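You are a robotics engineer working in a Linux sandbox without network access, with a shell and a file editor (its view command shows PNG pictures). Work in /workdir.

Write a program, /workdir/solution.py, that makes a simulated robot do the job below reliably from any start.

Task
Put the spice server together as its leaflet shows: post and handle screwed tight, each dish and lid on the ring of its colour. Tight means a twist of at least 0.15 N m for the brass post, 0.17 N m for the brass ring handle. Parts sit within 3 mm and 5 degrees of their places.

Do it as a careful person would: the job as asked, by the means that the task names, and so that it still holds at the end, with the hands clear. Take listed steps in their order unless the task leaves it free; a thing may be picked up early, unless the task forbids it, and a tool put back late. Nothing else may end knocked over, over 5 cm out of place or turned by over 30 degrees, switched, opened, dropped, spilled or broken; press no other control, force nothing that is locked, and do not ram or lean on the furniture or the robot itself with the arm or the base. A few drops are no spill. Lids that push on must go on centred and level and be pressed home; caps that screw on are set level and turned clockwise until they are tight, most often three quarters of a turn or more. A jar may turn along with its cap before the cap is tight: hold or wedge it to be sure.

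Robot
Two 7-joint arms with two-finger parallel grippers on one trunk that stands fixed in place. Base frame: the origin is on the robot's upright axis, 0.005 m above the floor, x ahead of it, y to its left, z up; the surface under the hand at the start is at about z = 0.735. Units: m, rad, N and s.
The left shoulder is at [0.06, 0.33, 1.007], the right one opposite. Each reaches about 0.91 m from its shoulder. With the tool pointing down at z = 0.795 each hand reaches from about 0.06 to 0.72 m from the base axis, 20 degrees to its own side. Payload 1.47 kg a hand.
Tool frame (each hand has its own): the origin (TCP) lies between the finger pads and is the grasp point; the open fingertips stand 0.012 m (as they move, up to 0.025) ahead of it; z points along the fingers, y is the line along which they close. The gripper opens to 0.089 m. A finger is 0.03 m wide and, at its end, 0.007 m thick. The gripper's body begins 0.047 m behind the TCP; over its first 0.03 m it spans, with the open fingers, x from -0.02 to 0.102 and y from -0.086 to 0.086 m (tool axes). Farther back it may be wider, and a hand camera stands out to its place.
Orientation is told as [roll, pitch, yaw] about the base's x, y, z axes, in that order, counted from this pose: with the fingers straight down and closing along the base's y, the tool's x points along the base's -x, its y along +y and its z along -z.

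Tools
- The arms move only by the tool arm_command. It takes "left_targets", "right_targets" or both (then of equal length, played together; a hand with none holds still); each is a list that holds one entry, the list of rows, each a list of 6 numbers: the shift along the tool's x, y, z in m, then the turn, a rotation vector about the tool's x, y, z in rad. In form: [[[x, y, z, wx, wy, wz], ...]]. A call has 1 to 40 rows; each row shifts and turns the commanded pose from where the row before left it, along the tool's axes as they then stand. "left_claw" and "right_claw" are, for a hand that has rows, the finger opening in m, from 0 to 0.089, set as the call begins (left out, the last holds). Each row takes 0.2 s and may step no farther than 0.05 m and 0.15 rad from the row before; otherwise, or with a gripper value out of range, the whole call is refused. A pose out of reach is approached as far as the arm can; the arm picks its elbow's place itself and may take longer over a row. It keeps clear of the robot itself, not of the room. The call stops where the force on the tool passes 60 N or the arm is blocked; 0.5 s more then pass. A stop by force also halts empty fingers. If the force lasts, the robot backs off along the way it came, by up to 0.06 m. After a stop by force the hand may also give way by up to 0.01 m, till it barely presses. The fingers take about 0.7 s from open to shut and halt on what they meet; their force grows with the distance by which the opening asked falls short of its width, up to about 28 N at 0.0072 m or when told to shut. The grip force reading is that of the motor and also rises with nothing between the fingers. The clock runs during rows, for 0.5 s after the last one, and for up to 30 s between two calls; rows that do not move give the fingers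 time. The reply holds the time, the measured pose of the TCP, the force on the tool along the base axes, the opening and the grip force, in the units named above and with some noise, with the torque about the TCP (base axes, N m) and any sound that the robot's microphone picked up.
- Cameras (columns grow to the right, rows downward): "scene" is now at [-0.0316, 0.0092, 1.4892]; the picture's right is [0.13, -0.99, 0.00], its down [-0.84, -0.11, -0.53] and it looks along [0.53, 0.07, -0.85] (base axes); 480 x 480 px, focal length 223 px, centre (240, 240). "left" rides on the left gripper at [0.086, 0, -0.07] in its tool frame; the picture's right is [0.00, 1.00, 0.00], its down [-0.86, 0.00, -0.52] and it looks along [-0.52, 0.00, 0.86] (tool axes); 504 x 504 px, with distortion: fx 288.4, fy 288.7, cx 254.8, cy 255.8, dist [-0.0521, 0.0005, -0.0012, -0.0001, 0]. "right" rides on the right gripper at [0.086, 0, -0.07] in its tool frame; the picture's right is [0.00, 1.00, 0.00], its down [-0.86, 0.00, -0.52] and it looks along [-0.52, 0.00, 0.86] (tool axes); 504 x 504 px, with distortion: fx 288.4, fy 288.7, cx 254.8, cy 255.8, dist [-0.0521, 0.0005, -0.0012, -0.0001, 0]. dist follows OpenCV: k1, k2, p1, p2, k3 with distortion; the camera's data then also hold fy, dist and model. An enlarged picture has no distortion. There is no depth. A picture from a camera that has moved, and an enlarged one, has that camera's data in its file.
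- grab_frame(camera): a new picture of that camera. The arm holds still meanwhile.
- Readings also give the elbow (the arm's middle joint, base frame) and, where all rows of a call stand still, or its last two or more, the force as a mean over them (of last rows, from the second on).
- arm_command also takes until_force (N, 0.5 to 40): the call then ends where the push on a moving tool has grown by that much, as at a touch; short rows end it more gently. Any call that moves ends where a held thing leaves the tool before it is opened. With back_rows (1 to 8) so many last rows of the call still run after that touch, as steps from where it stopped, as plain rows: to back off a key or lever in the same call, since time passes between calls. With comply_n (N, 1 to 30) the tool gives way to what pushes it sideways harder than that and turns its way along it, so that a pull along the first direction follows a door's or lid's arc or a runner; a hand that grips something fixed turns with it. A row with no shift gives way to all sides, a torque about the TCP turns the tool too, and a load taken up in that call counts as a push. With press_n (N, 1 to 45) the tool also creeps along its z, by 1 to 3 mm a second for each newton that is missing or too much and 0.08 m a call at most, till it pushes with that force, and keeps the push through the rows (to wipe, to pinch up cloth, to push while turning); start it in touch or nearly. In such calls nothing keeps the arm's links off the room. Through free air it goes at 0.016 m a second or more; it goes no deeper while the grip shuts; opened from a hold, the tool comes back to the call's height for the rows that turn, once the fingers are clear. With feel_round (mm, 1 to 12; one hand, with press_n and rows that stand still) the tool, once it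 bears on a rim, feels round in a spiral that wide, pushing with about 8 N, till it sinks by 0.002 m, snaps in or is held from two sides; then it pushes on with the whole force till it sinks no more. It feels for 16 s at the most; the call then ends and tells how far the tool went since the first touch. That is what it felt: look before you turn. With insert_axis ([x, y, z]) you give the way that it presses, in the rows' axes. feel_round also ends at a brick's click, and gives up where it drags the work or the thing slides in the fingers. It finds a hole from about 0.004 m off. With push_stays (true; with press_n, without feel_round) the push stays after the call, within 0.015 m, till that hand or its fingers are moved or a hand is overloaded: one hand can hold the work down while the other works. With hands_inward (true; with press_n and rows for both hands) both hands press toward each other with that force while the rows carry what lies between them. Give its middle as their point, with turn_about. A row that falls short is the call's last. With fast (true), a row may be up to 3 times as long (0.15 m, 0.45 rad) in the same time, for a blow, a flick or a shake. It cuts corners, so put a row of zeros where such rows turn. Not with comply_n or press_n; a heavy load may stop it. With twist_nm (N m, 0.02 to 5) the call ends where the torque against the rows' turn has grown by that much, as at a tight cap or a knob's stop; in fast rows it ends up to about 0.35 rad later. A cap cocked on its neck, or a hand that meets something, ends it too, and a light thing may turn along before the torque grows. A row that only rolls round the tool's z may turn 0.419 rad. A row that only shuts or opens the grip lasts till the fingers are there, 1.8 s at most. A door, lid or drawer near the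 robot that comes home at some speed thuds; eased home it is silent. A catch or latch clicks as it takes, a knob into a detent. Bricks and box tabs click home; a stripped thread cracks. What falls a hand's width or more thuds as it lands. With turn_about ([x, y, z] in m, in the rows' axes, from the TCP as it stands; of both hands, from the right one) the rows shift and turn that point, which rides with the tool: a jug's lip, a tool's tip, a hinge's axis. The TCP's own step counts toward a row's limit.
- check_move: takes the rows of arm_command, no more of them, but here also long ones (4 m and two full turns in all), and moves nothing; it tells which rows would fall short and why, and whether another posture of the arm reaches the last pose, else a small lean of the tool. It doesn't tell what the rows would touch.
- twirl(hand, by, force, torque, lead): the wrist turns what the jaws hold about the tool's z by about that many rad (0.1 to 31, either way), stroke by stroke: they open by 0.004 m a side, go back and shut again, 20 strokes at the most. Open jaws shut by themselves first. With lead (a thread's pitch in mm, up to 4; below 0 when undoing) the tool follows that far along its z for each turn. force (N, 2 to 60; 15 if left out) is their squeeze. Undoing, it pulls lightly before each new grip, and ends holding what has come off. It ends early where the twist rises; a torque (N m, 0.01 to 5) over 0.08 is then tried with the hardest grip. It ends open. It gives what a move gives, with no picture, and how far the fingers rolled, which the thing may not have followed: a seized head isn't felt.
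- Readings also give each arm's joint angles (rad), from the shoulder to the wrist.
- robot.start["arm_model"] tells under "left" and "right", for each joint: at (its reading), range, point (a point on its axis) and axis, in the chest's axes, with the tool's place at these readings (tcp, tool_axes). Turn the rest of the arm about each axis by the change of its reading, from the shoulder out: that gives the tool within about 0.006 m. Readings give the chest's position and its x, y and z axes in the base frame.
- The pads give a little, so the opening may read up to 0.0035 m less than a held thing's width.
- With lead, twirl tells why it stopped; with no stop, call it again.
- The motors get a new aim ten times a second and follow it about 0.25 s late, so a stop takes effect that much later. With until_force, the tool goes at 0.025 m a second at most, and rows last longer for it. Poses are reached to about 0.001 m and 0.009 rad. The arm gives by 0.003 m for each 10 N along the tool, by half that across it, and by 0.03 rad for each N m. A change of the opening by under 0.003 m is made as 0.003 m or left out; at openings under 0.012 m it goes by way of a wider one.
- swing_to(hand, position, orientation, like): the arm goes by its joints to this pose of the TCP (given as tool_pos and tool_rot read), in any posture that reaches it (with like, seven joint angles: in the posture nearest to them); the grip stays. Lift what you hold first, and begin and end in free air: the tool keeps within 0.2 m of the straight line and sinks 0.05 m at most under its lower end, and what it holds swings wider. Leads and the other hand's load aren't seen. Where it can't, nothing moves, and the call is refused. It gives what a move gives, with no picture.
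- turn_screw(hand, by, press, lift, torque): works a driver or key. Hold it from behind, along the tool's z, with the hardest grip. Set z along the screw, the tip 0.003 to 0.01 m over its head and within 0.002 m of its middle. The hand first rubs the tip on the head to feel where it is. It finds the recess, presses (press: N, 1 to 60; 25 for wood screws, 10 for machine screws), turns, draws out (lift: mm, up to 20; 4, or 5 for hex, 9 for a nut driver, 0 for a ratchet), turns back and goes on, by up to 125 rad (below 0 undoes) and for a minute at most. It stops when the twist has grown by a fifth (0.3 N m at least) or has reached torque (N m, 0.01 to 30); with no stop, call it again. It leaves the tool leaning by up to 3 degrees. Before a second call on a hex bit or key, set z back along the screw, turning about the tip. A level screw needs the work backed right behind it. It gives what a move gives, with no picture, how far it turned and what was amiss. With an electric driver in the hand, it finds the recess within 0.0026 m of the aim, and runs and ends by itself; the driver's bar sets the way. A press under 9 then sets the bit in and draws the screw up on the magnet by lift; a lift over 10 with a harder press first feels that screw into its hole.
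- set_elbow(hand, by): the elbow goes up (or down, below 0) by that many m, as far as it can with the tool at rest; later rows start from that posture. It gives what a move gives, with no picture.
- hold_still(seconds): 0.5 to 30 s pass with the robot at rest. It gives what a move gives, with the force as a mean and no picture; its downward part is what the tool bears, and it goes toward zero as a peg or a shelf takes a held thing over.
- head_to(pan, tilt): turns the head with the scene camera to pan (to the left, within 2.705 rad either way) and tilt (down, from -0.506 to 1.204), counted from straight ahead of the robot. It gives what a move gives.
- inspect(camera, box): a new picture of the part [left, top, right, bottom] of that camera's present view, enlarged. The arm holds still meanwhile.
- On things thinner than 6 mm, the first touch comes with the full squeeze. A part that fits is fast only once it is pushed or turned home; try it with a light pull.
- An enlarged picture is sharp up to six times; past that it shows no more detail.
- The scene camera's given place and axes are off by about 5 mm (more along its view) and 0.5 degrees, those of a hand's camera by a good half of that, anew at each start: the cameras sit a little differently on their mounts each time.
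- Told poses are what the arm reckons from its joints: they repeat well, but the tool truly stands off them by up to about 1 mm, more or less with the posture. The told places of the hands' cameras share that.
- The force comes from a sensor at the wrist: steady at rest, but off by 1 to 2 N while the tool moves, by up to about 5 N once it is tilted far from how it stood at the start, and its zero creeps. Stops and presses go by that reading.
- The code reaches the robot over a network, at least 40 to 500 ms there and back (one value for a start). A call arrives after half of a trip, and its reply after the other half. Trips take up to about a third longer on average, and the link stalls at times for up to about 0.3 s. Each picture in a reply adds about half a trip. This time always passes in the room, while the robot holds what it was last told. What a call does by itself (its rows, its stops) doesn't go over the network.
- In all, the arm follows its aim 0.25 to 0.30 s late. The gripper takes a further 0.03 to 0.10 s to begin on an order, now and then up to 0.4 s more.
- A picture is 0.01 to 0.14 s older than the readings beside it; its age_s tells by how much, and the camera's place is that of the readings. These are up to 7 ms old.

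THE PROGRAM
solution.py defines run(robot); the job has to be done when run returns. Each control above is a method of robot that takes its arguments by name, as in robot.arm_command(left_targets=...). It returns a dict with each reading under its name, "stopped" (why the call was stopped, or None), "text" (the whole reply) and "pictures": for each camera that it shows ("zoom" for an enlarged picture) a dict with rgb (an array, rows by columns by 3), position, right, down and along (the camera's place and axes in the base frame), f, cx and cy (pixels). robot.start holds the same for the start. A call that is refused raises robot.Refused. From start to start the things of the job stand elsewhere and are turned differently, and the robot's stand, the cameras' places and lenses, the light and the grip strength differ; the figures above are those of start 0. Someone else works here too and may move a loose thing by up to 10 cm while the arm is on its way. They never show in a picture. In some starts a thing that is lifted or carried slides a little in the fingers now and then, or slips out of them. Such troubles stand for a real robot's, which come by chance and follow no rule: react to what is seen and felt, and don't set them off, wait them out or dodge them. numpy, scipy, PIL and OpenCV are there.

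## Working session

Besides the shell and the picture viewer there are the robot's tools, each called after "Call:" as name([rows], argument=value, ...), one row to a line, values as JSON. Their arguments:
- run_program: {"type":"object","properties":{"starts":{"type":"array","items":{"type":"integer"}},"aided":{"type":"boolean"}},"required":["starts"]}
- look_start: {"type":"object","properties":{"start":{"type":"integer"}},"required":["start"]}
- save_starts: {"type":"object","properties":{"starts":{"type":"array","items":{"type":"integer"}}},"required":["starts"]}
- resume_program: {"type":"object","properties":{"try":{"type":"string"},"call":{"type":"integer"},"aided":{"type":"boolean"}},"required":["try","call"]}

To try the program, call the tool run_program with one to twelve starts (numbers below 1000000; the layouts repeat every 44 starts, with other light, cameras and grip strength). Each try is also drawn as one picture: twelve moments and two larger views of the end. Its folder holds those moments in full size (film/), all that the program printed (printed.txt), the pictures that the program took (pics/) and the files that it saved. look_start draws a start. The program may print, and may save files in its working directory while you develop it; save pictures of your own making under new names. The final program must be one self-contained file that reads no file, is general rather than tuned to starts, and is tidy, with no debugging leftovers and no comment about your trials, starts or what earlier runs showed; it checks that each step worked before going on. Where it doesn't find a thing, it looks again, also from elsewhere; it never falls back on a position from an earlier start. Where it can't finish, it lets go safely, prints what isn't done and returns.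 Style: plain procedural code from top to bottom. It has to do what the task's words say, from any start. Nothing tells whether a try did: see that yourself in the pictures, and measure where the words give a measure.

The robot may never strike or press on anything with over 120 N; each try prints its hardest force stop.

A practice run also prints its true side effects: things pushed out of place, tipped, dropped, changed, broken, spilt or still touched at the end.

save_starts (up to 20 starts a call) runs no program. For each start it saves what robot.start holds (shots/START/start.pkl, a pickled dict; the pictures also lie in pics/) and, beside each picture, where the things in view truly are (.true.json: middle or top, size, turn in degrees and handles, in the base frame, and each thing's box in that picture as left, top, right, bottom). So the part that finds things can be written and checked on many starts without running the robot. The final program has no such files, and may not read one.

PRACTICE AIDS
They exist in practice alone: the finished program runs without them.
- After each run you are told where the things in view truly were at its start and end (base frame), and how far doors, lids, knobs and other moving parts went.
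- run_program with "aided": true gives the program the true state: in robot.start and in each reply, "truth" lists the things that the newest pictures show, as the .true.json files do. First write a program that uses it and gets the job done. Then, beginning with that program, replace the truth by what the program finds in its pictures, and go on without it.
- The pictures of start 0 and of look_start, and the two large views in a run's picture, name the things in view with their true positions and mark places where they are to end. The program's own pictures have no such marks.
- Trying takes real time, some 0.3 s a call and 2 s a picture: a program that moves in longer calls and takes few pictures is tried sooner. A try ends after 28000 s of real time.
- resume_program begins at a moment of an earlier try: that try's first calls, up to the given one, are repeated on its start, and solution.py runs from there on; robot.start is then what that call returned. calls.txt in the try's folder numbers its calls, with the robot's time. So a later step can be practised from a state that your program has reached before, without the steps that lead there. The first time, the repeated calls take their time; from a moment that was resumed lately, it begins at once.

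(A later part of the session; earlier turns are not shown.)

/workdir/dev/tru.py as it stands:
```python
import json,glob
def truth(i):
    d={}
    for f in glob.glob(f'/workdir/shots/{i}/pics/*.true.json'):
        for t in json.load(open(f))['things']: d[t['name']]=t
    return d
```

View /workdir/runs/004_start7/pics/000_left.png

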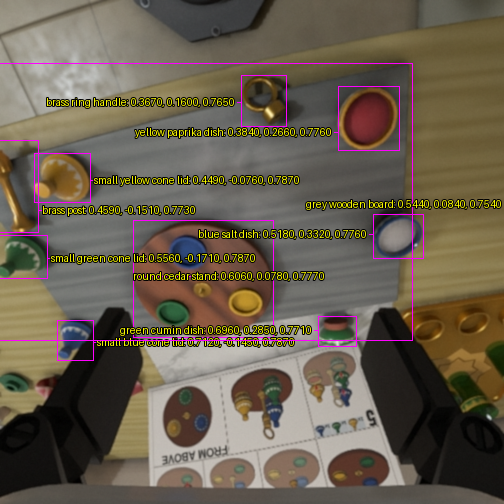

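```bash
cd /workdir/dev; cat > mont.py <<'E'
import sys, numpy as np
from PIL import Image
def mont(files, out, cols=3, size=None):
    ims=[Image.open(f).convert('RGB') if isinstance(f,str) else Image.fromarray(f) for f in files]
    if size: ims=[i.resize((size,int(size*i.height/i.width)),Image.LANCZOS) for i in ims]
    w=max(i.width for i in ims);h=max(i.height for i in ims)
    rows=(len(ims)+cols-1)//cols
    M=Image.new('RGB',(w*cols,h*rows))
    for k,i in enumerate(ims): M.paste(i,((k%cols)*w,(k//cols)*h))
    M.save(out)
if __name__=='__main__':
    mont(sys.argv[4:],sys.argv[1],int(sys.argv[2]),int(sys.argv[3]) or None)
E
python3 mont.py m.png 3 0 ../shots/{7,9,15,27,33,43}/pics/000_left.png
```

```text
(no output)
```

View /workdir/dev/m.png

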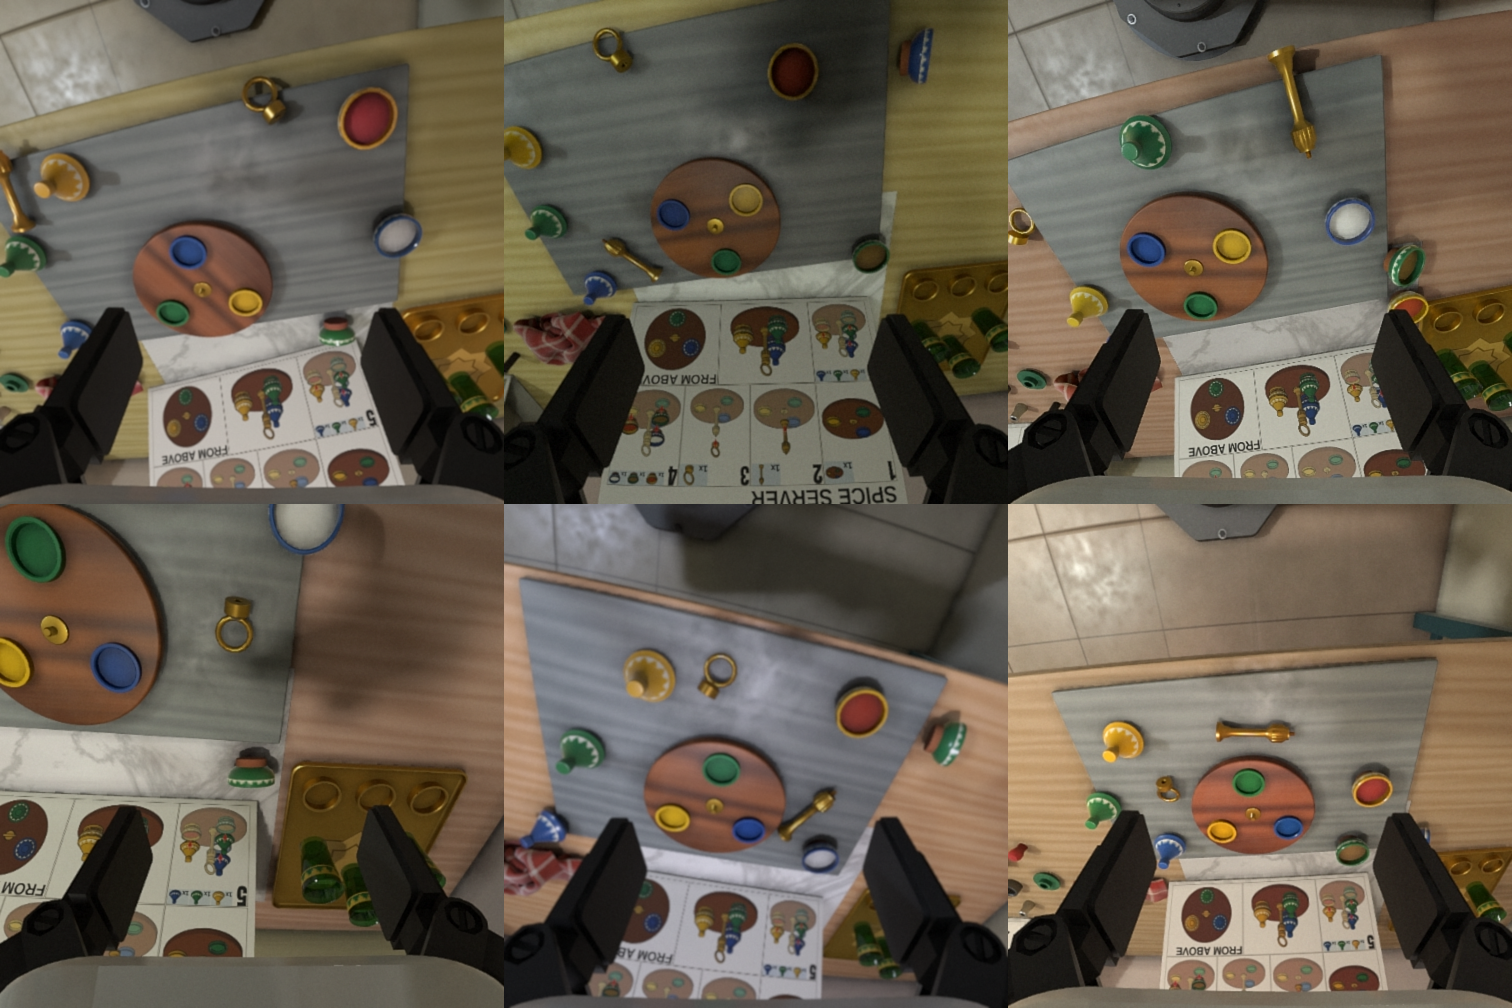

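```bash
cd /workdir; cat > dev/base.py <<'E'
import numpy as np, cv2, pickle
from scipy.spatial.transform import Rotation as Rot
R0=np.diag([-1.,1,-1])
S={}
def upd(r):
    S.update(r); return r
def pose(h):
    return np.array(S[h+'_tool_pos']), Rot.from_euler('xyz',S[h+'_tool_rot']).as_matrix()@R0
def rows_to(p0,Ra,p1,Rb,step=.045,turn=.14):
    rv=Rot.from_matrix(Ra.T@Rb).as_rotvec()
    n=max(1,int(np.ceil(np.linalg.norm(p1-p0)/step)),int(np.ceil(np.linalg.norm(rv)/turn)))
    rows=[];R=Ra
    for i in range(n):
        rows.append([*(R.T@(p1-p0)/n),*(rv/n)]); R=R@Rot.from_rotvec(rv/n).as_matrix()
    return [[float(x) for x in r] for r in rows]
def move(robot,h,p,R=None,**k):
    p0,Ra=pose(h)
    if R is None: R=Ra
    return upd(robot.arm_command(**{h+'_targets':[rows_to(p0,Ra,np.array(p),R)]},**k))
def down(yaw=0,pitch=0):
    return Rot.from_euler('xyz',[0,pitch,yaw]).as_matrix()@R0
def proj(c,P):
    d=np.array(P)-c['position']
    z=d@c['along']
    return np.array([c['cx']+c['f']*(d@c['right'])/z, c['cy']+c['f']*(d@c['down'])/z]),z
def zoom(robot,cam,c,P,r):
    uv,z=proj(c,P); w=max(42,c['f']*r/z)
    n=c['rgb'].shape[0]
    uv=np.clip(uv,w,n-w)
    return robot.inspect(camera=cam,box=[int(uv[0]-w),int(uv[1]-w),int(uv[0]+w),int(uv[1]+w)])
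E
cat dev/base.py > solution.py; cat >> solution.py <<'E'
def run(robot):
    upd(robot.start)
    T={t['name']:t for t in robot.start['truth']} if isinstance(robot.start['truth'],list) else robot.start['truth']
    print(T)
    r=move(robot,'left',[.35,.35,1.05]); print(r['text']); print(r.keys(), r['pictures'].keys())
    r=move(robot,'right',[.55,-0.03,1.05],down(0,-.35)); print(r['text'])
    r=robot.grab_frame(camera='right'); print(r.keys(), r['text'])
    c=r['pictures']['right']
    r=zoom(robot,'right',c,[.82,0.0,.85],.2); print(r['text'],{k:(v if k!='rgb' else v.shape) for k,v in r['pictures']['zoom'].items()})
    for y in (-.12,-.04,.04,.12):
        zoom(robot,'right',c,[.85,y,.88],.07)
    for n in ['brass post','brass ring handle','round cedar stand','small green cone lid','yellow paprika dish']:
        P=np.array(T[n]['centre'])
        r=move(robot,'right',P+[-.06,0,.07],down(0,-.45))
        c=robot.grab_frame(camera='right')['pictures']['right']
        zoom(robot,'right',c,P,.065 if 'post' in n else .04)
E
```

```text
(no output)
```

Call:
run_program(starts=[0], aided=true)

```text
start 0: the program ran to its end; ended at 17 s after 23 calls; force stops 0; side effects: none; picture: runs/005_start0/film.png
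truly, at the start (base frame, m): round cedar stand middle [0.528, 0.043, 0.765], turned -99.0 degrees; blue salt dish middle [0.509, 0.277, 0.763], turned 26.0 degrees; small blue cone lid middle [0.62, -0.16, 0.775], turned -164.0 degrees; green cumin dish middle [0.597, 0.214, 0.763], turned -57.0 degrees; small green cone lid middle [0.447, -0.18, 0.775], turned 95.0 degrees; yellow paprika dish middle [0.373, 0.148, 0.763], turned 136.0 degrees; small yellow cone lid middle [0.313, -0.145, 0.775], turned 108.0 degrees; brass post middle [0.543, -0.098, 0.761], turned 174.0 degrees; brass ring handle middle [0.662, 0.08, 0.749], turned -99.0 degrees; grey wooden board middle [0.483, 0.049, 0.741], turned -99.0 degrees; red napkin middle [0.7, -0.302, 0.759], its own corners [[0.76, -0.218, 0.736], [0.682, -0.27, 0.735], [0.669, -0.412, 0.735], [0.759, -0.271, 0.735]], 17% lying open; crank knob middle [0.548, -0.456, 0.751], turned -99.0 degrees
truly, at the end (base frame, m): round cedar stand middle [0.528, 0.043, 0.765], turned -99.0 degrees; blue salt dish middle [0.509, 0.277, 0.763], turned 26.0 degrees; small blue cone lid middle [0.62, -0.16, 0.775], turned -164.0 degrees; green cumin dish middle [0.597, 0.214, 0.763], turned -57.0 degrees; small green cone lid middle [0.447, -0.18, 0.775], turned 95.0 degrees; yellow paprika dish middle [0.373, 0.148, 0.763], turned 136.0 degrees; small yellow cone lid middle [0.313, -0.145, 0.775], turned 108.0 degrees; brass post middle [0.543, -0.098, 0.761], turned 174.0 degrees; brass ring handle middle [0.662, 0.08, 0.749], turned -99.0 degrees; grey wooden board middle [0.483, 0.049, 0.741], turned -99.0 degrees
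}}
time_s: 1.9
left_tool_pos: [0.35, 0.3499, 1.0495]
left_tool_rot: [-0.003, 0.0, 0.0]
left_contact_force: [-0.2, -0.3, 0.5]
left_wrist_torque: [0.05, -0.03, 0.0]
left_width: 0.0888
left_grasp_force: 0.0
left_joint angles: [0.672, -0.78, -0.51, 2.358, -0.349, 1.499, -2.822]
left_elbow: [-0.0601, 0.4581, 1.247]
right_tool_pos: [0.423, -0.1874, 1.0281]
right_tool_rot: [0.003, 0.002, 0.0]
right_contact_force: [0.0, 0.0, 0.1]
right_wrist_torque: [0.0, 0.0, 0.0]
right_width: 0.0888
right_grasp_force: 0.0
right_joint angles: [1.148, -0.393, -0.661, 2.164, -0.243, 1.3, -2.55]
right_elbow: [0.0587, -0.411, 1.2939]
left joints allow a turn about the tool's z of: [1.396, -6.283]
chest position: [-0.0, -0.0003, 1.0069]
chest axes: [[1.0, 0.0, 0.0], [0.0, 1.0, 0.0001], [0.0, -0.0001, 1.0]]
head pan, tilt: [0.131, 1.009]
dict_keys(['stopped', 'text', 'time_s', 'left_tool_pos', 'left_tool_rot', 'left_contact_force', 'left_wrist_torque', 'left_width', 'left_grasp_force', 'left_joint angles', 'left_elbow', 'right_tool_pos', 'right_tool_rot', 'right_contact_force', 'right_wrist_torque', 'right_width', 'right_grasp_force', 'right_joint angles', 'right_elbow', "left joints allow a turn about the tool's z of", 'chest position', 'chest axes', 'head pan, tilt', 'truth', 'pictures']) dict_keys([])
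time_s: 3.6
left_tool_pos: [0.3499, 0.3495, 1.0498]
left_tool_rot: [0.0, 0.0, 0.0]
left_contact_force: [-0.2, 0.1, 0.4]
left_wrist_torque: [-0.02, -0.02, 0.0]
left_width: 0.0888
left_grasp_force: 0.0
left_joint angles: [0.672, -0.778, -0.508, 2.358, -0.349, 1.501, -2.82]
left_elbow: [-0.0599, 0.4581, 1.2479]
right_tool_pos: [0.5505, -0.0307, 1.0506]
right_tool_rot: [0.0, -0.351, 0.0]
right_contact_force: [0.2, -0.6, 0.1]
right_wrist_torque: [0.05, 0.01, 0.03]
right_width: 0.0888
right_grasp_force: 0.1
right_joint angles: [1.197, 0.12, -0.616, 1.784, -0.15, 0.972, -2.48]
right_elbow: [0.1171, -0.2689, 1.2932]
right joints allow a turn about the tool's z of: [6.283, -0.524]
chest position: [-0.0001, -0.0004, 1.0069]
chest axes: [[1.0, 0.0, 0.0001], [0.0, 1.0, 0.0002], [-0.0001, -0.0002, 1.0]]
head pan, tilt: [0.131, 1.009]
dict_keys(['stopped', 'text', 'taken', 'truth', 'pictures']) taken
1.86 times; it has an f, cx and cy of its own {'position': array([ 0.4446, -0.0307,  1.0864]), 'right': array([-1.2e-03,  1.0e+00, -3.0e-04]), 'down': array([0.6257, 0.0009, 0.78  ]), 'along': array([ 0.78  ,  0.0008, -0.6257]), 'f': 537.6, 'cx': 216.0, 'cy': 188.0, 'age_s': 0.05, 'rgb': (504, 504, 3)}
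```

```bash
cd /workdir; ls runs/005_start0 runs/005_start0/*/; cat runs/005_start0/calls.txt | head -30; head -c 2500 runs/005_start0/printed.txt; python3 dev/mont.py dev/m.png 3 0 $(ls runs/005_start0/pics/*.png | sed -n '4,9p'); python3 dev/mont.py dev/m2.png 4 0 $(ls runs/005_start0/pics/*.png | tail -10)
```

```text
runs/005_start0:
calls.txt
film
film.png
pics
printed.txt
solution.py

runs/005_start0/film/:
00_0s.png
01_0s.png
02_7s.png
03_7s.png
04_7s.png
05_7s.png
06_14s.png
07_14s.png
08_14s.png
09_14s.png
10_17s.png
11_17s.png

runs/005_start0/pics/:
000_left.json
000_left.png
000_right.json
000_right.png
000_scene.json
000_scene.png
003_right.json
003_right.png
004_zoom.json
004_zoom.png
005_zoom.json
005_zoom.png
006_zoom.json
006_zoom.png
007_zoom.json
007_zoom.png
008_zoom.json
008_zoom.png
011_right.json
011_right.png
012_zoom.json
012_zoom.png
014_right.json
014_right.png
015_zoom.json
015_zoom.png
017_right.json
017_right.png
018_zoom.json
018_zoom.png
021_right.json
021_right.png
022_zoom.json
022_zoom.png
024_right.json
024_right.png
025_zoom.json
025_zoom.png
1 1.9 s arm_command
2 3.6 s arm_command
3 3.7 s grab_frame
4 4.0 s inspect
5 4.2 s inspect
6 4.5 s inspect
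7 4.7 s inspect
8 5.0 s inspect
9 6.9 s arm_command
10 7.1 s grab_frame
11 7.4 s inspect
12 9.2 s arm_command
13 9.3 s grab_frame
14 9.6 s inspect
15 11.4 s arm_command
16 11.6 s grab_frame
17 11.8 s inspect
18 13.8 s arm_command
19 13.9 s grab_frame
20 14.2 s inspect
21 16.5 s arm_command
22 16.7 s grab_frame
23 16.9 s inspect
{'round cedar stand': {'name': 'round cedar stand', 'centre': [0.528, 0.043, 0.765], 'size': [0.215, 0.215, 0.037], 'yaw': -99.0, 'tilt': 0, 'foot_top_z': [0.746, 0.783]}, 'blue salt dish': {'name': 'blue salt dish', 'centre': [0.509, 0.277, 0.763], 'size': [0.062, 0.062, 0.034], 'yaw': 26.0, 'tilt': 0, 'foot_top_z': [0.746, 0.781]}, 'small blue cone lid': {'name': 'small blue cone lid', 'centre': [0.62, -0.16, 0.775], 'size': [0.062, 0.062, 0.058], 'yaw': -164.0, 'tilt': 0, 'foot_top_z': [0.746, 0.804]}, 'green cumin dish': {'name': 'green cumin dish', 'centre': [0.597, 0.214, 0.763], 'size': [0.062, 0.062, 0.034], 'yaw': -57.0, 'tilt': 0, 'foot_top_z': [0.746, 0.781]}, 'small green cone lid': {'name': 'small green cone lid', 'centre': [0.447, -0.18, 0.775], 'size': [0.062, 0.062, 0.058], 'yaw': 95.0, 'tilt': 0, 'foot_top_z': [0.746, 0.804]}, 'yellow paprika dish': {'name': 'yellow paprika dish', 'centre': [0.373, 0.148, 0.763], 'size': [0.062, 0.062, 0.034], 'yaw': 136.0, 'tilt': 0, 'foot_top_z': [0.746, 0.781]}, 'small yellow cone lid': {'name': 'small yellow cone lid', 'centre': [0.313, -0.145, 0.775], 'size': [0.062, 0.062, 0.058], 'yaw': 108.0, 'tilt': 0, 'foot_top_z': [0.746, 0.804]}, 'brass post': {'name': 'brass post', 'centre': [0.543, -0.098, 0.761], 'size': [0.03, 0.03, 0.115], 'yaw': 174.0, 'tilt': 91, 'foot_top_z': [0.745, 0.776]}, 'brass ring handle': {'name': 'brass ring handle', 'centre': [0.662, 0.08, 0.749], 'size': [0.043, 0.026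, 0.055], 'yaw': -99.0, 'tilt': 87, 'foot_top_z': [0.735, 0.764]}, 'grey wooden board': {'name': 'grey wooden board', 'centre': [0.483, 0.049, 0.741], 'size': [0.53, 0.338, 0.011], 'yaw': -99.0, 'tilt': 0, 'foot_top_z': [0.735, 0.746]}, 'red napkin': {'name': 'red napkin', 'centre': [0.7, -0.302, 0.759], 'corners': [[0.691, -0.201, 0.741], [0.669, -0.412, 0.735], [0.739, -0.358, 0.78], [0.76, -0.218, 0.736]], 'top_z': 0.798, 'own_corners': [[0.76, -0.218, 0.736], [0.682, -0.27, 0.735], [0.669, -0.412, 0.735], [0.759, -0.271, 0.735]], 'lies_open': 0.17}, 'crank knob': {'name': 'crank knob', 'centre': [0.548, -0.456, 0.751], 'size': [0.027, 0.027, 0.032], 'yaw': -99.0, 'tilt': 0, 'foot_top_z': [0.735, 0.766]}}
time_s: 1.9
left_tool_pos: [0.35, 0.3499, 1.0495]
left_tool_rot: [-0.003, 0.0, 0.0]
left_contact_force: [-0.2, -0.3, 0.5]
left_wrist_torque: [0.05, -0.03, 0.0]
left_width: 0.0888
left_grasp_force: 0.0
left_joint angles: [0.672, -0.78, -0.51, 2.358, -0.349, 1.499, -2.822]
left_elbow: [-0.0601, 0.4581, 1.247]
r
```

View /workdir/runs/005_start0/film.png

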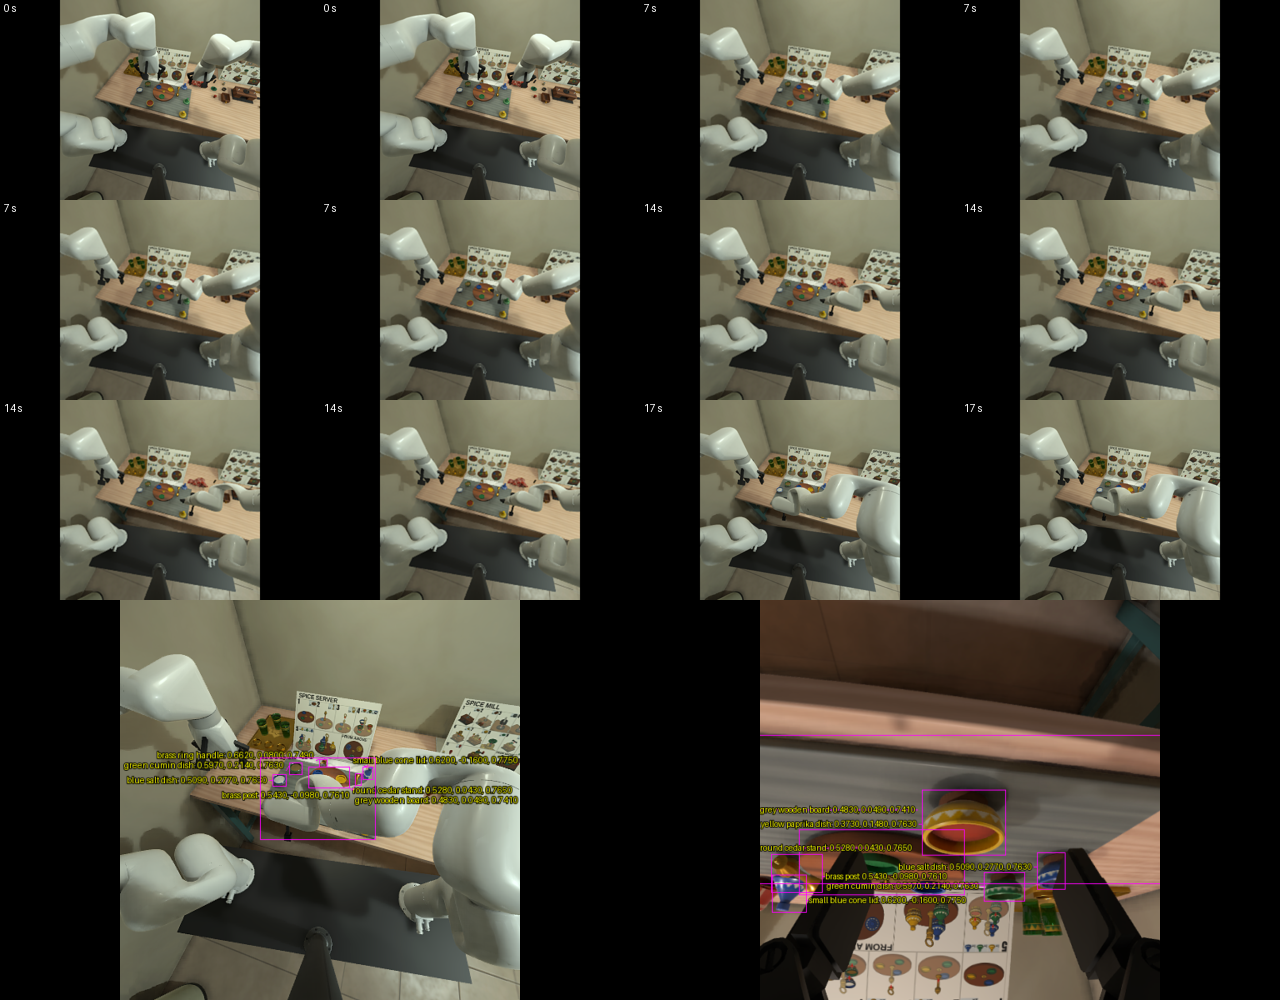

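View /workdir/dev/m2.png

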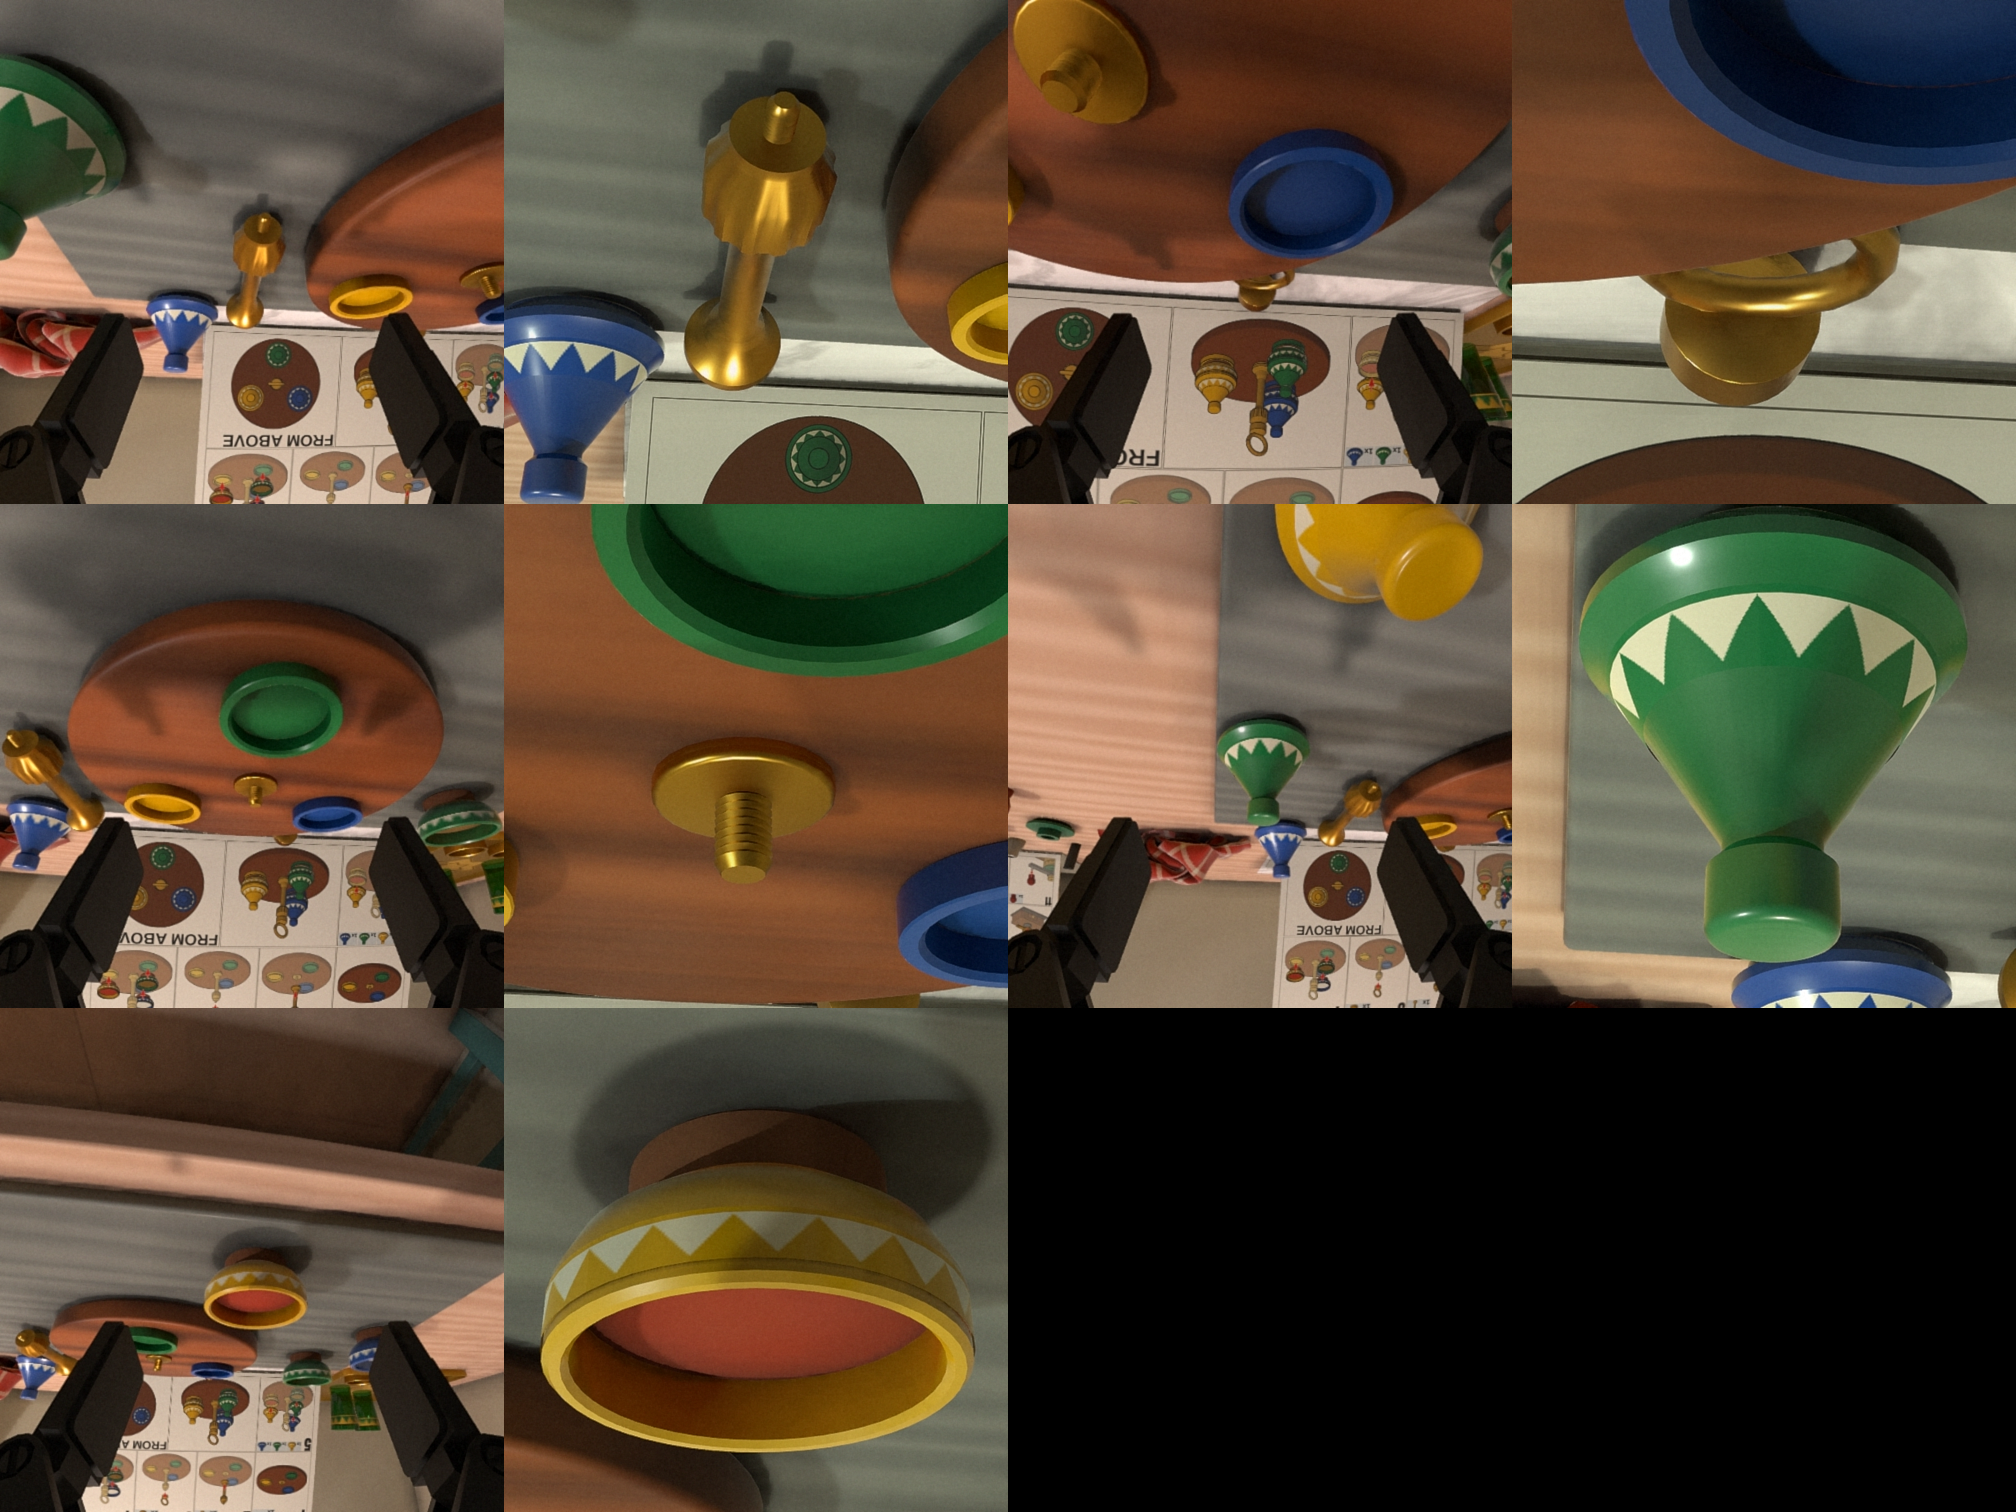

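```bash
cd /workdir; python3 -c "
import sys; sys.path.insert(0,'dev')
from mont import *
ims=[np.array(Image.open(f'runs/005_start0/pics/{n}.png').convert('RGB').rotate(180)) for n in ['003_right','004_zoom','005_zoom','006_zoom','007_zoom','008_zoom']]
mont(ims,'dev/m.png',3)"; cat runs/005_start0/pics/01[12]*.json
```

```text
{"position": [0.3744, -0.0983, 0.8566], "right": [-0.0037, 1.0, 0.0017], "down": [0.5487, 0.0006, 0.836], "along": [0.836, 0.004, -0.5487], "f": 288.4, "cx": 254.8, "cy": 255.8, "fy": 288.7, "dist": [-0.0521, 0.0005, -0.0012, -0.0001, 0], "model": "radial", "age_s": 0.042}{"position": [0.3745, -0.0982, 0.8569], "right": [-0.0036, 1.0, 0.0019], "down": [0.5489, 0.0004, 0.8359], "along": [0.8359, 0.0041, -0.5489], "f": 737.4, "cx": 254.0, "cy": 203.8, "age_s": 0.045}
```

View /workdir/dev/m.png

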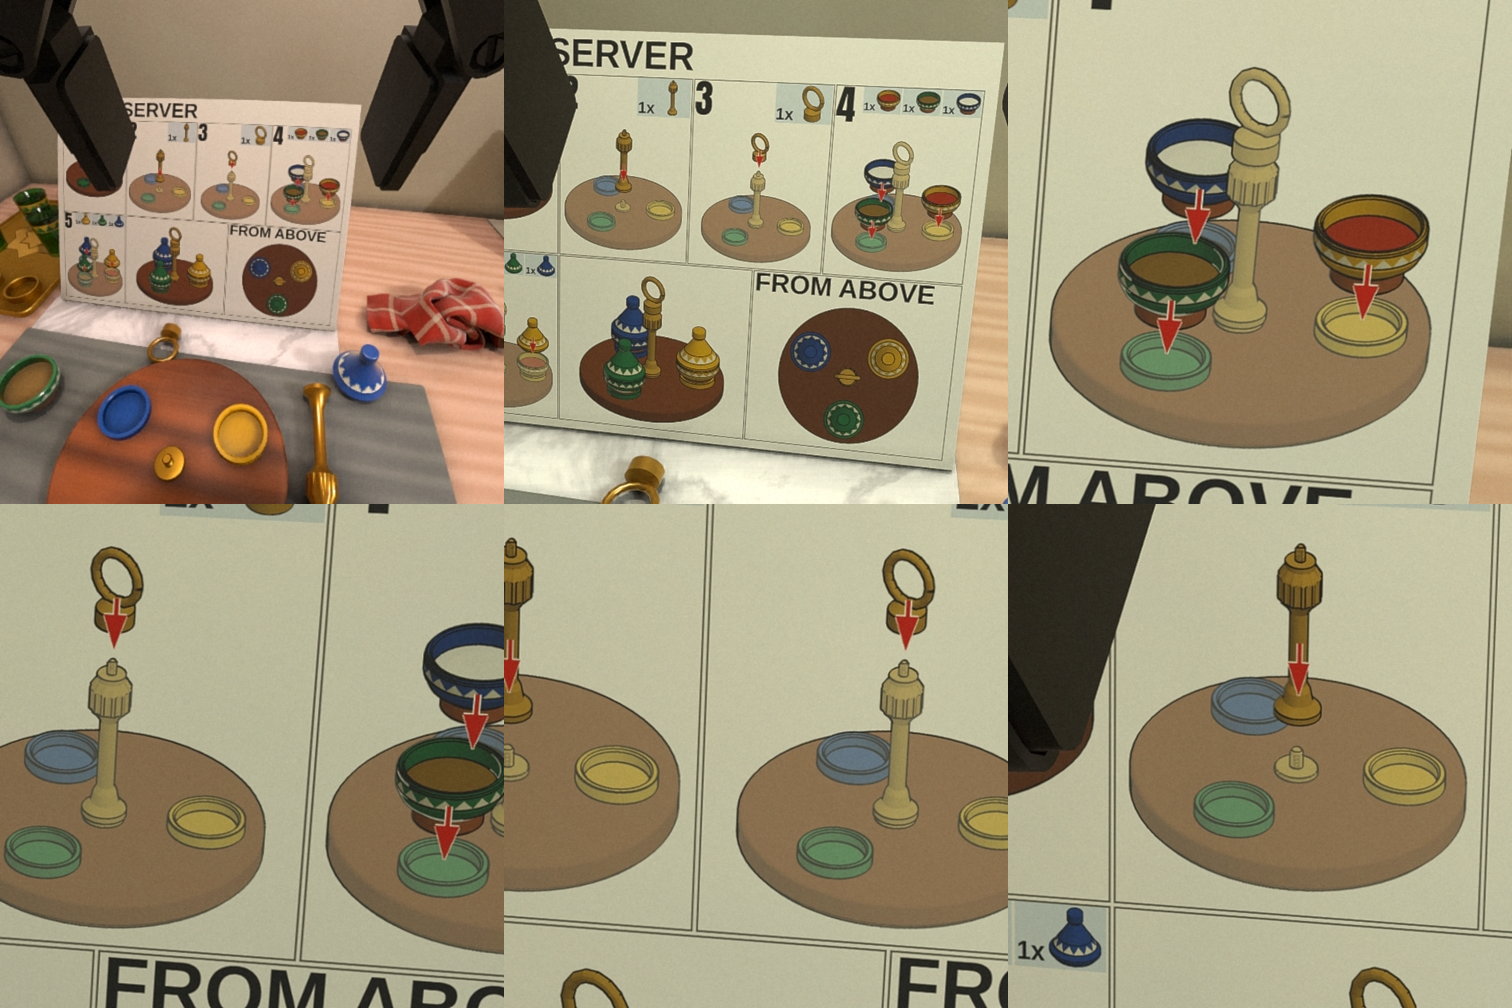

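Call:
save_starts(starts=[44,45,46,47,51,53,59,62,71,77,81,84,87,91,95,135,139,88,132,131])

```text
shots/44: start.pkl, pics/000_scene.true.json, pics/000_right.true.json, pics/000_left.true.json
shots/45: start.pkl, pics/000_scene.true.json, pics/000_right.true.json, pics/000_left.true.json
shots/46: start.pkl, pics/000_scene.true.json, pics/000_right.true.json, pics/000_left.true.json
shots/47: start.pkl, pics/000_scene.true.json, pics/000_right.true.json, pics/000_left.true.json
shots/51: start.pkl, pics/000_scene.true.json, pics/000_right.true.json, pics/000_left.true.json
shots/53: start.pkl, pics/000_scene.true.json, pics/000_right.true.json, pics/000_left.true.json
shots/59: start.pkl, pics/000_scene.true.json, pics/000_right.true.json, pics/000_left.true.json
shots/62: start.pkl, pics/000_scene.true.json, pics/000_right.true.json, pics/000_left.true.json
shots/71: start.pkl, pics/000_scene.true.json, pics/000_right.true.json, pics/000_left.true.json
shots/77: start.pkl, pics/000_scene.true.json, pics/000_right.true.json, pics/000_left.true.json
shots/81: start.pkl, pics/000_scene.true.json, pics/000_right.true.json, pics/000_left.true.json
shots/84: start.pkl, pics/000_scene.true.json, pics/000_right.true.json, pics/000_left.true.json
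shots/87: start.pkl, pics/000_scene.true.json, pics/000_right.true.json, pics/000_left.true.json
shots/91: start.pkl, pics/000_scene.true.json, pics/000_right.true.json, pics/000_left.true.json
shots/95: start.pkl, pics/000_scene.true.json, pics/000_right.true.json, pics/000_left.true.json
shots/135: start.pkl, pics/000_scene.true.json, pics/000_right.true.json, pics/000_left.true.json
shots/139: start.pkl, pics/000_scene.true.json, pics/000_right.true.json, pics/000_left.true.json
shots/88: start.pkl, pics/000_scene.true.json, pics/000_right.true.json, pics/000_left.true.json
shots/132: start.pkl, pics/000_scene.true.json, pics/000_right.true.json, pics/000_left.true.json
shots/131: start.pkl, pics/000_scene.true.json, pics/000_right.true.json, pics/000_left.true.json
```

```bash
cd /workdir/dev; python3 -c "
from tru import *
import numpy as np,os,pickle
for g in [(0,44,88,132),(3,47,91,135),(7,51,95,139),(43,87,131)]:
  for i in g:
    d=truth(i); s=pickle.load(open(f'../shots/{i}/start.pkl','rb'))
    print(i,[(d[n]['centre'],d[n]['size'][::2],d[n]['yaw'],d[n]['tilt']) for n in ['round cedar stand','brass post','green cumin dish']],s['left_tool_pos'],s['pictures']['left']['f'])
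names={}
for i in sorted(map(int,os.listdir('../shots'))):
    d=truth(i); b=d['grey wooden board']; a=np.radians(b['yaw']+90); R=np.array([[np.cos(a),-np.sin(a)],[np.sin(a),np.cos(a)]])
    for n,t in d.items():
        if not any(k in n for k in ['stand','dish','lid','post','handle','board']):
            names.setdefault(n,[]).append((i,np.round(R.T@(np.array(t['centre'][:2])-b['centre'][:2]),3).tolist(),round(t['centre'][2]-b['foot_top_z'][0],3),t.get('size'),t.get('yaw',0)-b['yaw'],t.get('tilt'),b['size'][:2]))
for n,v in names.items():
    print(n,len(v))
    for x in v[:(14 if 'leaf' in n else 2)]: print('   ',x)
"; python3 mont.py m.png 4 0 ../shots/{3,6,13,18,29,37,41,42}/pics/000_scene.png
```

```text
0 [([0.528, 0.043, 0.765], [0.215, 0.037], -99.0, 0), ([0.543, -0.098, 0.761], [0.03, 0.115], 174.0, 91), ([0.597, 0.214, 0.763], [0.062, 0.034], -57.0, 0)] [0.3741, 0.1166, 1.0981] 288.4
44 [([0.528, 0.043, 0.765], [0.215, 0.037], -99.0, 0), ([0.543, -0.098, 0.761], [0.03, 0.115], 174.0, 91), ([0.597, 0.214, 0.763], [0.062, 0.034], -57.0, 0)] [0.3804, 0.0919, 1.088] 288.4
88 [([0.528, 0.043, 0.765], [0.215, 0.037], -99.0, 0), ([0.543, -0.098, 0.761], [0.03, 0.115], 174.0, 91), ([0.597, 0.214, 0.763], [0.062, 0.034], -57.0, 0)] [0.4484, 0.1148, 1.0003] 288.4
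132 [([0.528, 0.043, 0.765], [0.215, 0.037], -99.0, 0), ([0.543, -0.098, 0.761], [0.03, 0.115], 174.0, 91), ([0.597, 0.214, 0.763], [0.062, 0.034], -57.0, 0)] [0.4503, 0.1066, 1.0328] 288.4
3 [([0.7, 0.056, 0.769], [0.186, 0.032], -98.0, 0), ([0.637, 0.207, 0.765], [0.026, 0.1], 129.0, 91), ([0.709, 0.306, 0.768], [0.054, 0.03], -76.0, 0)] [0.4132, 0.208, 1.0558] 288.4
47 [([0.7, 0.056, 0.769], [0.186, 0.032], -98.0, 0), ([0.637, 0.207, 0.765], [0.026, 0.1], 129.0, 91), ([0.709, 0.306, 0.768], [0.054, 0.03], -76.0, 0)] [0.3744, 0.1148, 1.1033] 288.4
91 [([0.7, 0.056, 0.769], [0.186, 0.032], -98.0, 0), ([0.637, 0.207, 0.765], [0.026, 0.1], 129.0, 91), ([0.709, 0.306, 0.768], [0.054, 0.03], -76.0, 0)] [0.4146, 0.2058, 1.0883] 288.4
135 [([0.7, 0.056, 0.769], [0.186, 0.032], -98.0, 0), ([0.637, 0.207, 0.765], [0.026, 0.1], 129.0, 91), ([0.709, 0.306, 0.768], [0.054, 0.03], -76.0, 0)] [0.363, 0.1468, 1.1032] 288.4
7 [([0.606, 0.078, 0.777], [0.199, 0.034], 41.0, 0), ([0.459, -0.151, 0.773], [0.028, 0.107], -92.0, 91), ([0.696, 0.285, 0.771], [0.058, 0.032], -78.0, 64)] [0.4378, 0.15, 1.0385] 288.4
51 [([0.606, 0.078, 0.777], [0.199, 0.034], 41.0, 0), ([0.459, -0.151, 0.773], [0.028, 0.107], -92.0, 91), ([0.695, 0.282, 0.771], [0.058, 0.032], -78.0, 63)] [0.3734, 0.1186, 1.0809] 288.4
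95 [([0.606, 0.078, 0.777], [0.199, 0.034], 41.0, 0), ([0.459, -0.151, 0.773], [0.028, 0.107], -92.0, 91), ([0.696, 0.285, 0.771], [0.058, 0.032], -78.0, 64)] [0.4905, 0.2326, 1.0036] 288.4
139 [([0.606, 0.078, 0.777], [0.199, 0.034], 41.0, 0), ([0.459, -0.151, 0.773], [0.028, 0.107], -92.0, 91), ([0.696, 0.285, 0.771], [0.058, 0.032], -78.0, 63)] [0.4272, 0.1776, 1.0697] 288.4
43 [([0.675, 0.126, 0.77], [0.202, 0.034], -85.0, 0), ([0.533, 0.131, 0.766], [0.028, 0.108], 1.0, 91), ([0.763, 0.302, 0.769], [0.058, 0.032], 44.0, 0)] [0.4402, 0.1426, 1.0604] 288.4
87 [([0.675, 0.126, 0.77], [0.202, 0.034], -85.0, 0), ([0.533, 0.131, 0.766], [0.028, 0.108], 1.0, 91), ([0.763, 0.302, 0.769], [0.058, 0.032], 44.0, 0)] [0.4097, 0.2149, 1.0739] 288.4
131 [([0.675, 0.126, 0.77], [0.202, 0.034], -85.0, 0), ([0.533, 0.131, 0.766], [0.028, 0.108], 1.0, 91), ([0.763, 0.302, 0.769], [0.058, 0.032], 44.0, 0)] [0.4066, 0.2213, 1.0717] 288.4
red napkin 29
    (0, [0.269, -0.313], 0.024, None, 99.0, None, [0.53, 0.338])
    (2, [0.268, -0.282], 0.025, None, 80.0, None, [0.537, 0.332])
crank knob 41
    (0, [0.143, -0.489], 0.016, [0.027, 0.027, 0.032], 0.0, 0, [0.53, 0.338])
    (4, [0.166, -0.481], 0.018, [0.025, 0.025, 0.036], 2.0, 0, [0.503, 0.32])
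spice server leaflet 17
    (2, [0.327, 0.068], 0.133, [0.42, 0.193, 0.265], -1.0, 0, [0.537, 0.332])
    (5, [0.354, 0.064], 0.133, [0.42, 0.193, 0.265], 1.0, 0, [0.484, 0.35])
    (9, [0.326, 0.03], 0.133, [0.42, 0.193, 0.265], -7.0, 0, [0.524, 0.34])
    (26, [0.314, 0.045], 0.133, [0.42, 0.193, 0.265], 0.0, 0, [0.52, 0.335])
    (27, [0.364, 0.003], 0.132, [0.42, 0.193, 0.265], 1.0, 0, [0.468, 0.328])
    (29, [0.373, 0.04], 0.133, [0.42, 0.193, 0.265], 6.0, 0, [0.465, 0.314])
    (31, [0.374, 0.029], 0.133, [0.42, 0.193, 0.265], -2.0, 0, [0.536, 0.346])
    (34, [0.315, 0.018], 0.133, [0.42, 0.193, 0.265], 3.0, 0, [0.534, 0.314])
    (35, [0.347, 0.005], 0.132, [0.42, 0.193, 0.265], 3.0, 0, [0.513, 0.354])
    (41, [0.347, 0.029], 0.133, [0.42, 0.193, 0.265], 1.0, 0, [0.531, 0.338])
    (42, [0.319, 0.035], 0.133, [0.42, 0.193, 0.265], 7.0, 0, [0.473, 0.349])
    (45, [0.377, 0.014], 0.133, [0.42, 0.193, 0.265], 7.0, 0, [0.53, 0.324])
    (53, [0.326, 0.03], 0.133, [0.42, 0.193, 0.265], -7.0, 0, [0.524, 0.34])
    (71, [0.364, 0.003], 0.132, [0.42, 0.193, 0.265], 1.0, 0, [0.468, 0.328])
mill drawer 17
    (4, [0.172, -0.576], 0.016, [0.057, 0.096, 0.032], 2.0, 0, [0.503, 0.32])
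    (6, [0.133, -0.59], 0.018, [0.057, 0.096, 0.035], -1.0, 0, [0.486, 0.345])
hopper cover 13
    (4, [0.27, -0.471], 0.01, [0.059, 0.059, 0.019], 2.0, 0, [0.503, 0.32])
    (6, [0.238, -0.491], 0.01, [0.059, 0.059, 0.019], -1.0, 0, [0.486, 0.345])
spindle sleeve 3
    (6, [0.332, -0.498], 0.022, [0.017, 0.017, 0.043], -1.0, 0, [0.486, 0.345])
    (30, [0.341, -0.489], 0.02, [0.015, 0.015, 0.042], 0.0, 0, [0.464, 0.361])
grinding ring 4
    (6, [0.256, -0.592], 0.009, [0.041, 0.041, 0.018], -1.0, 0, [0.486, 0.345])
    (17, [0.267, -0.583], 0.009, [0.043, 0.043, 0.019], 0.0, 0, [0.529, 0.352])
green tea glass 2
    (27, [0.332, 0.447], 0.046, [0.058, 0.058, 0.084], 0.0, 0, [0.468, 0.328])
    (45, [0.342, 0.337], 0.043, [0.054, 0.054, 0.078], 0.0, 0, [0.53, 0.324])
tea tray 2
    (27, [0.354, 0.378], 0.008, [0.248, 0.323, 0.017], 0.0, 0, [0.468, 0.328])
    (45, [0.348, 0.402], 0.008, [0.229, 0.299, 0.016], 0.0, 0, [0.53, 0.324])
```

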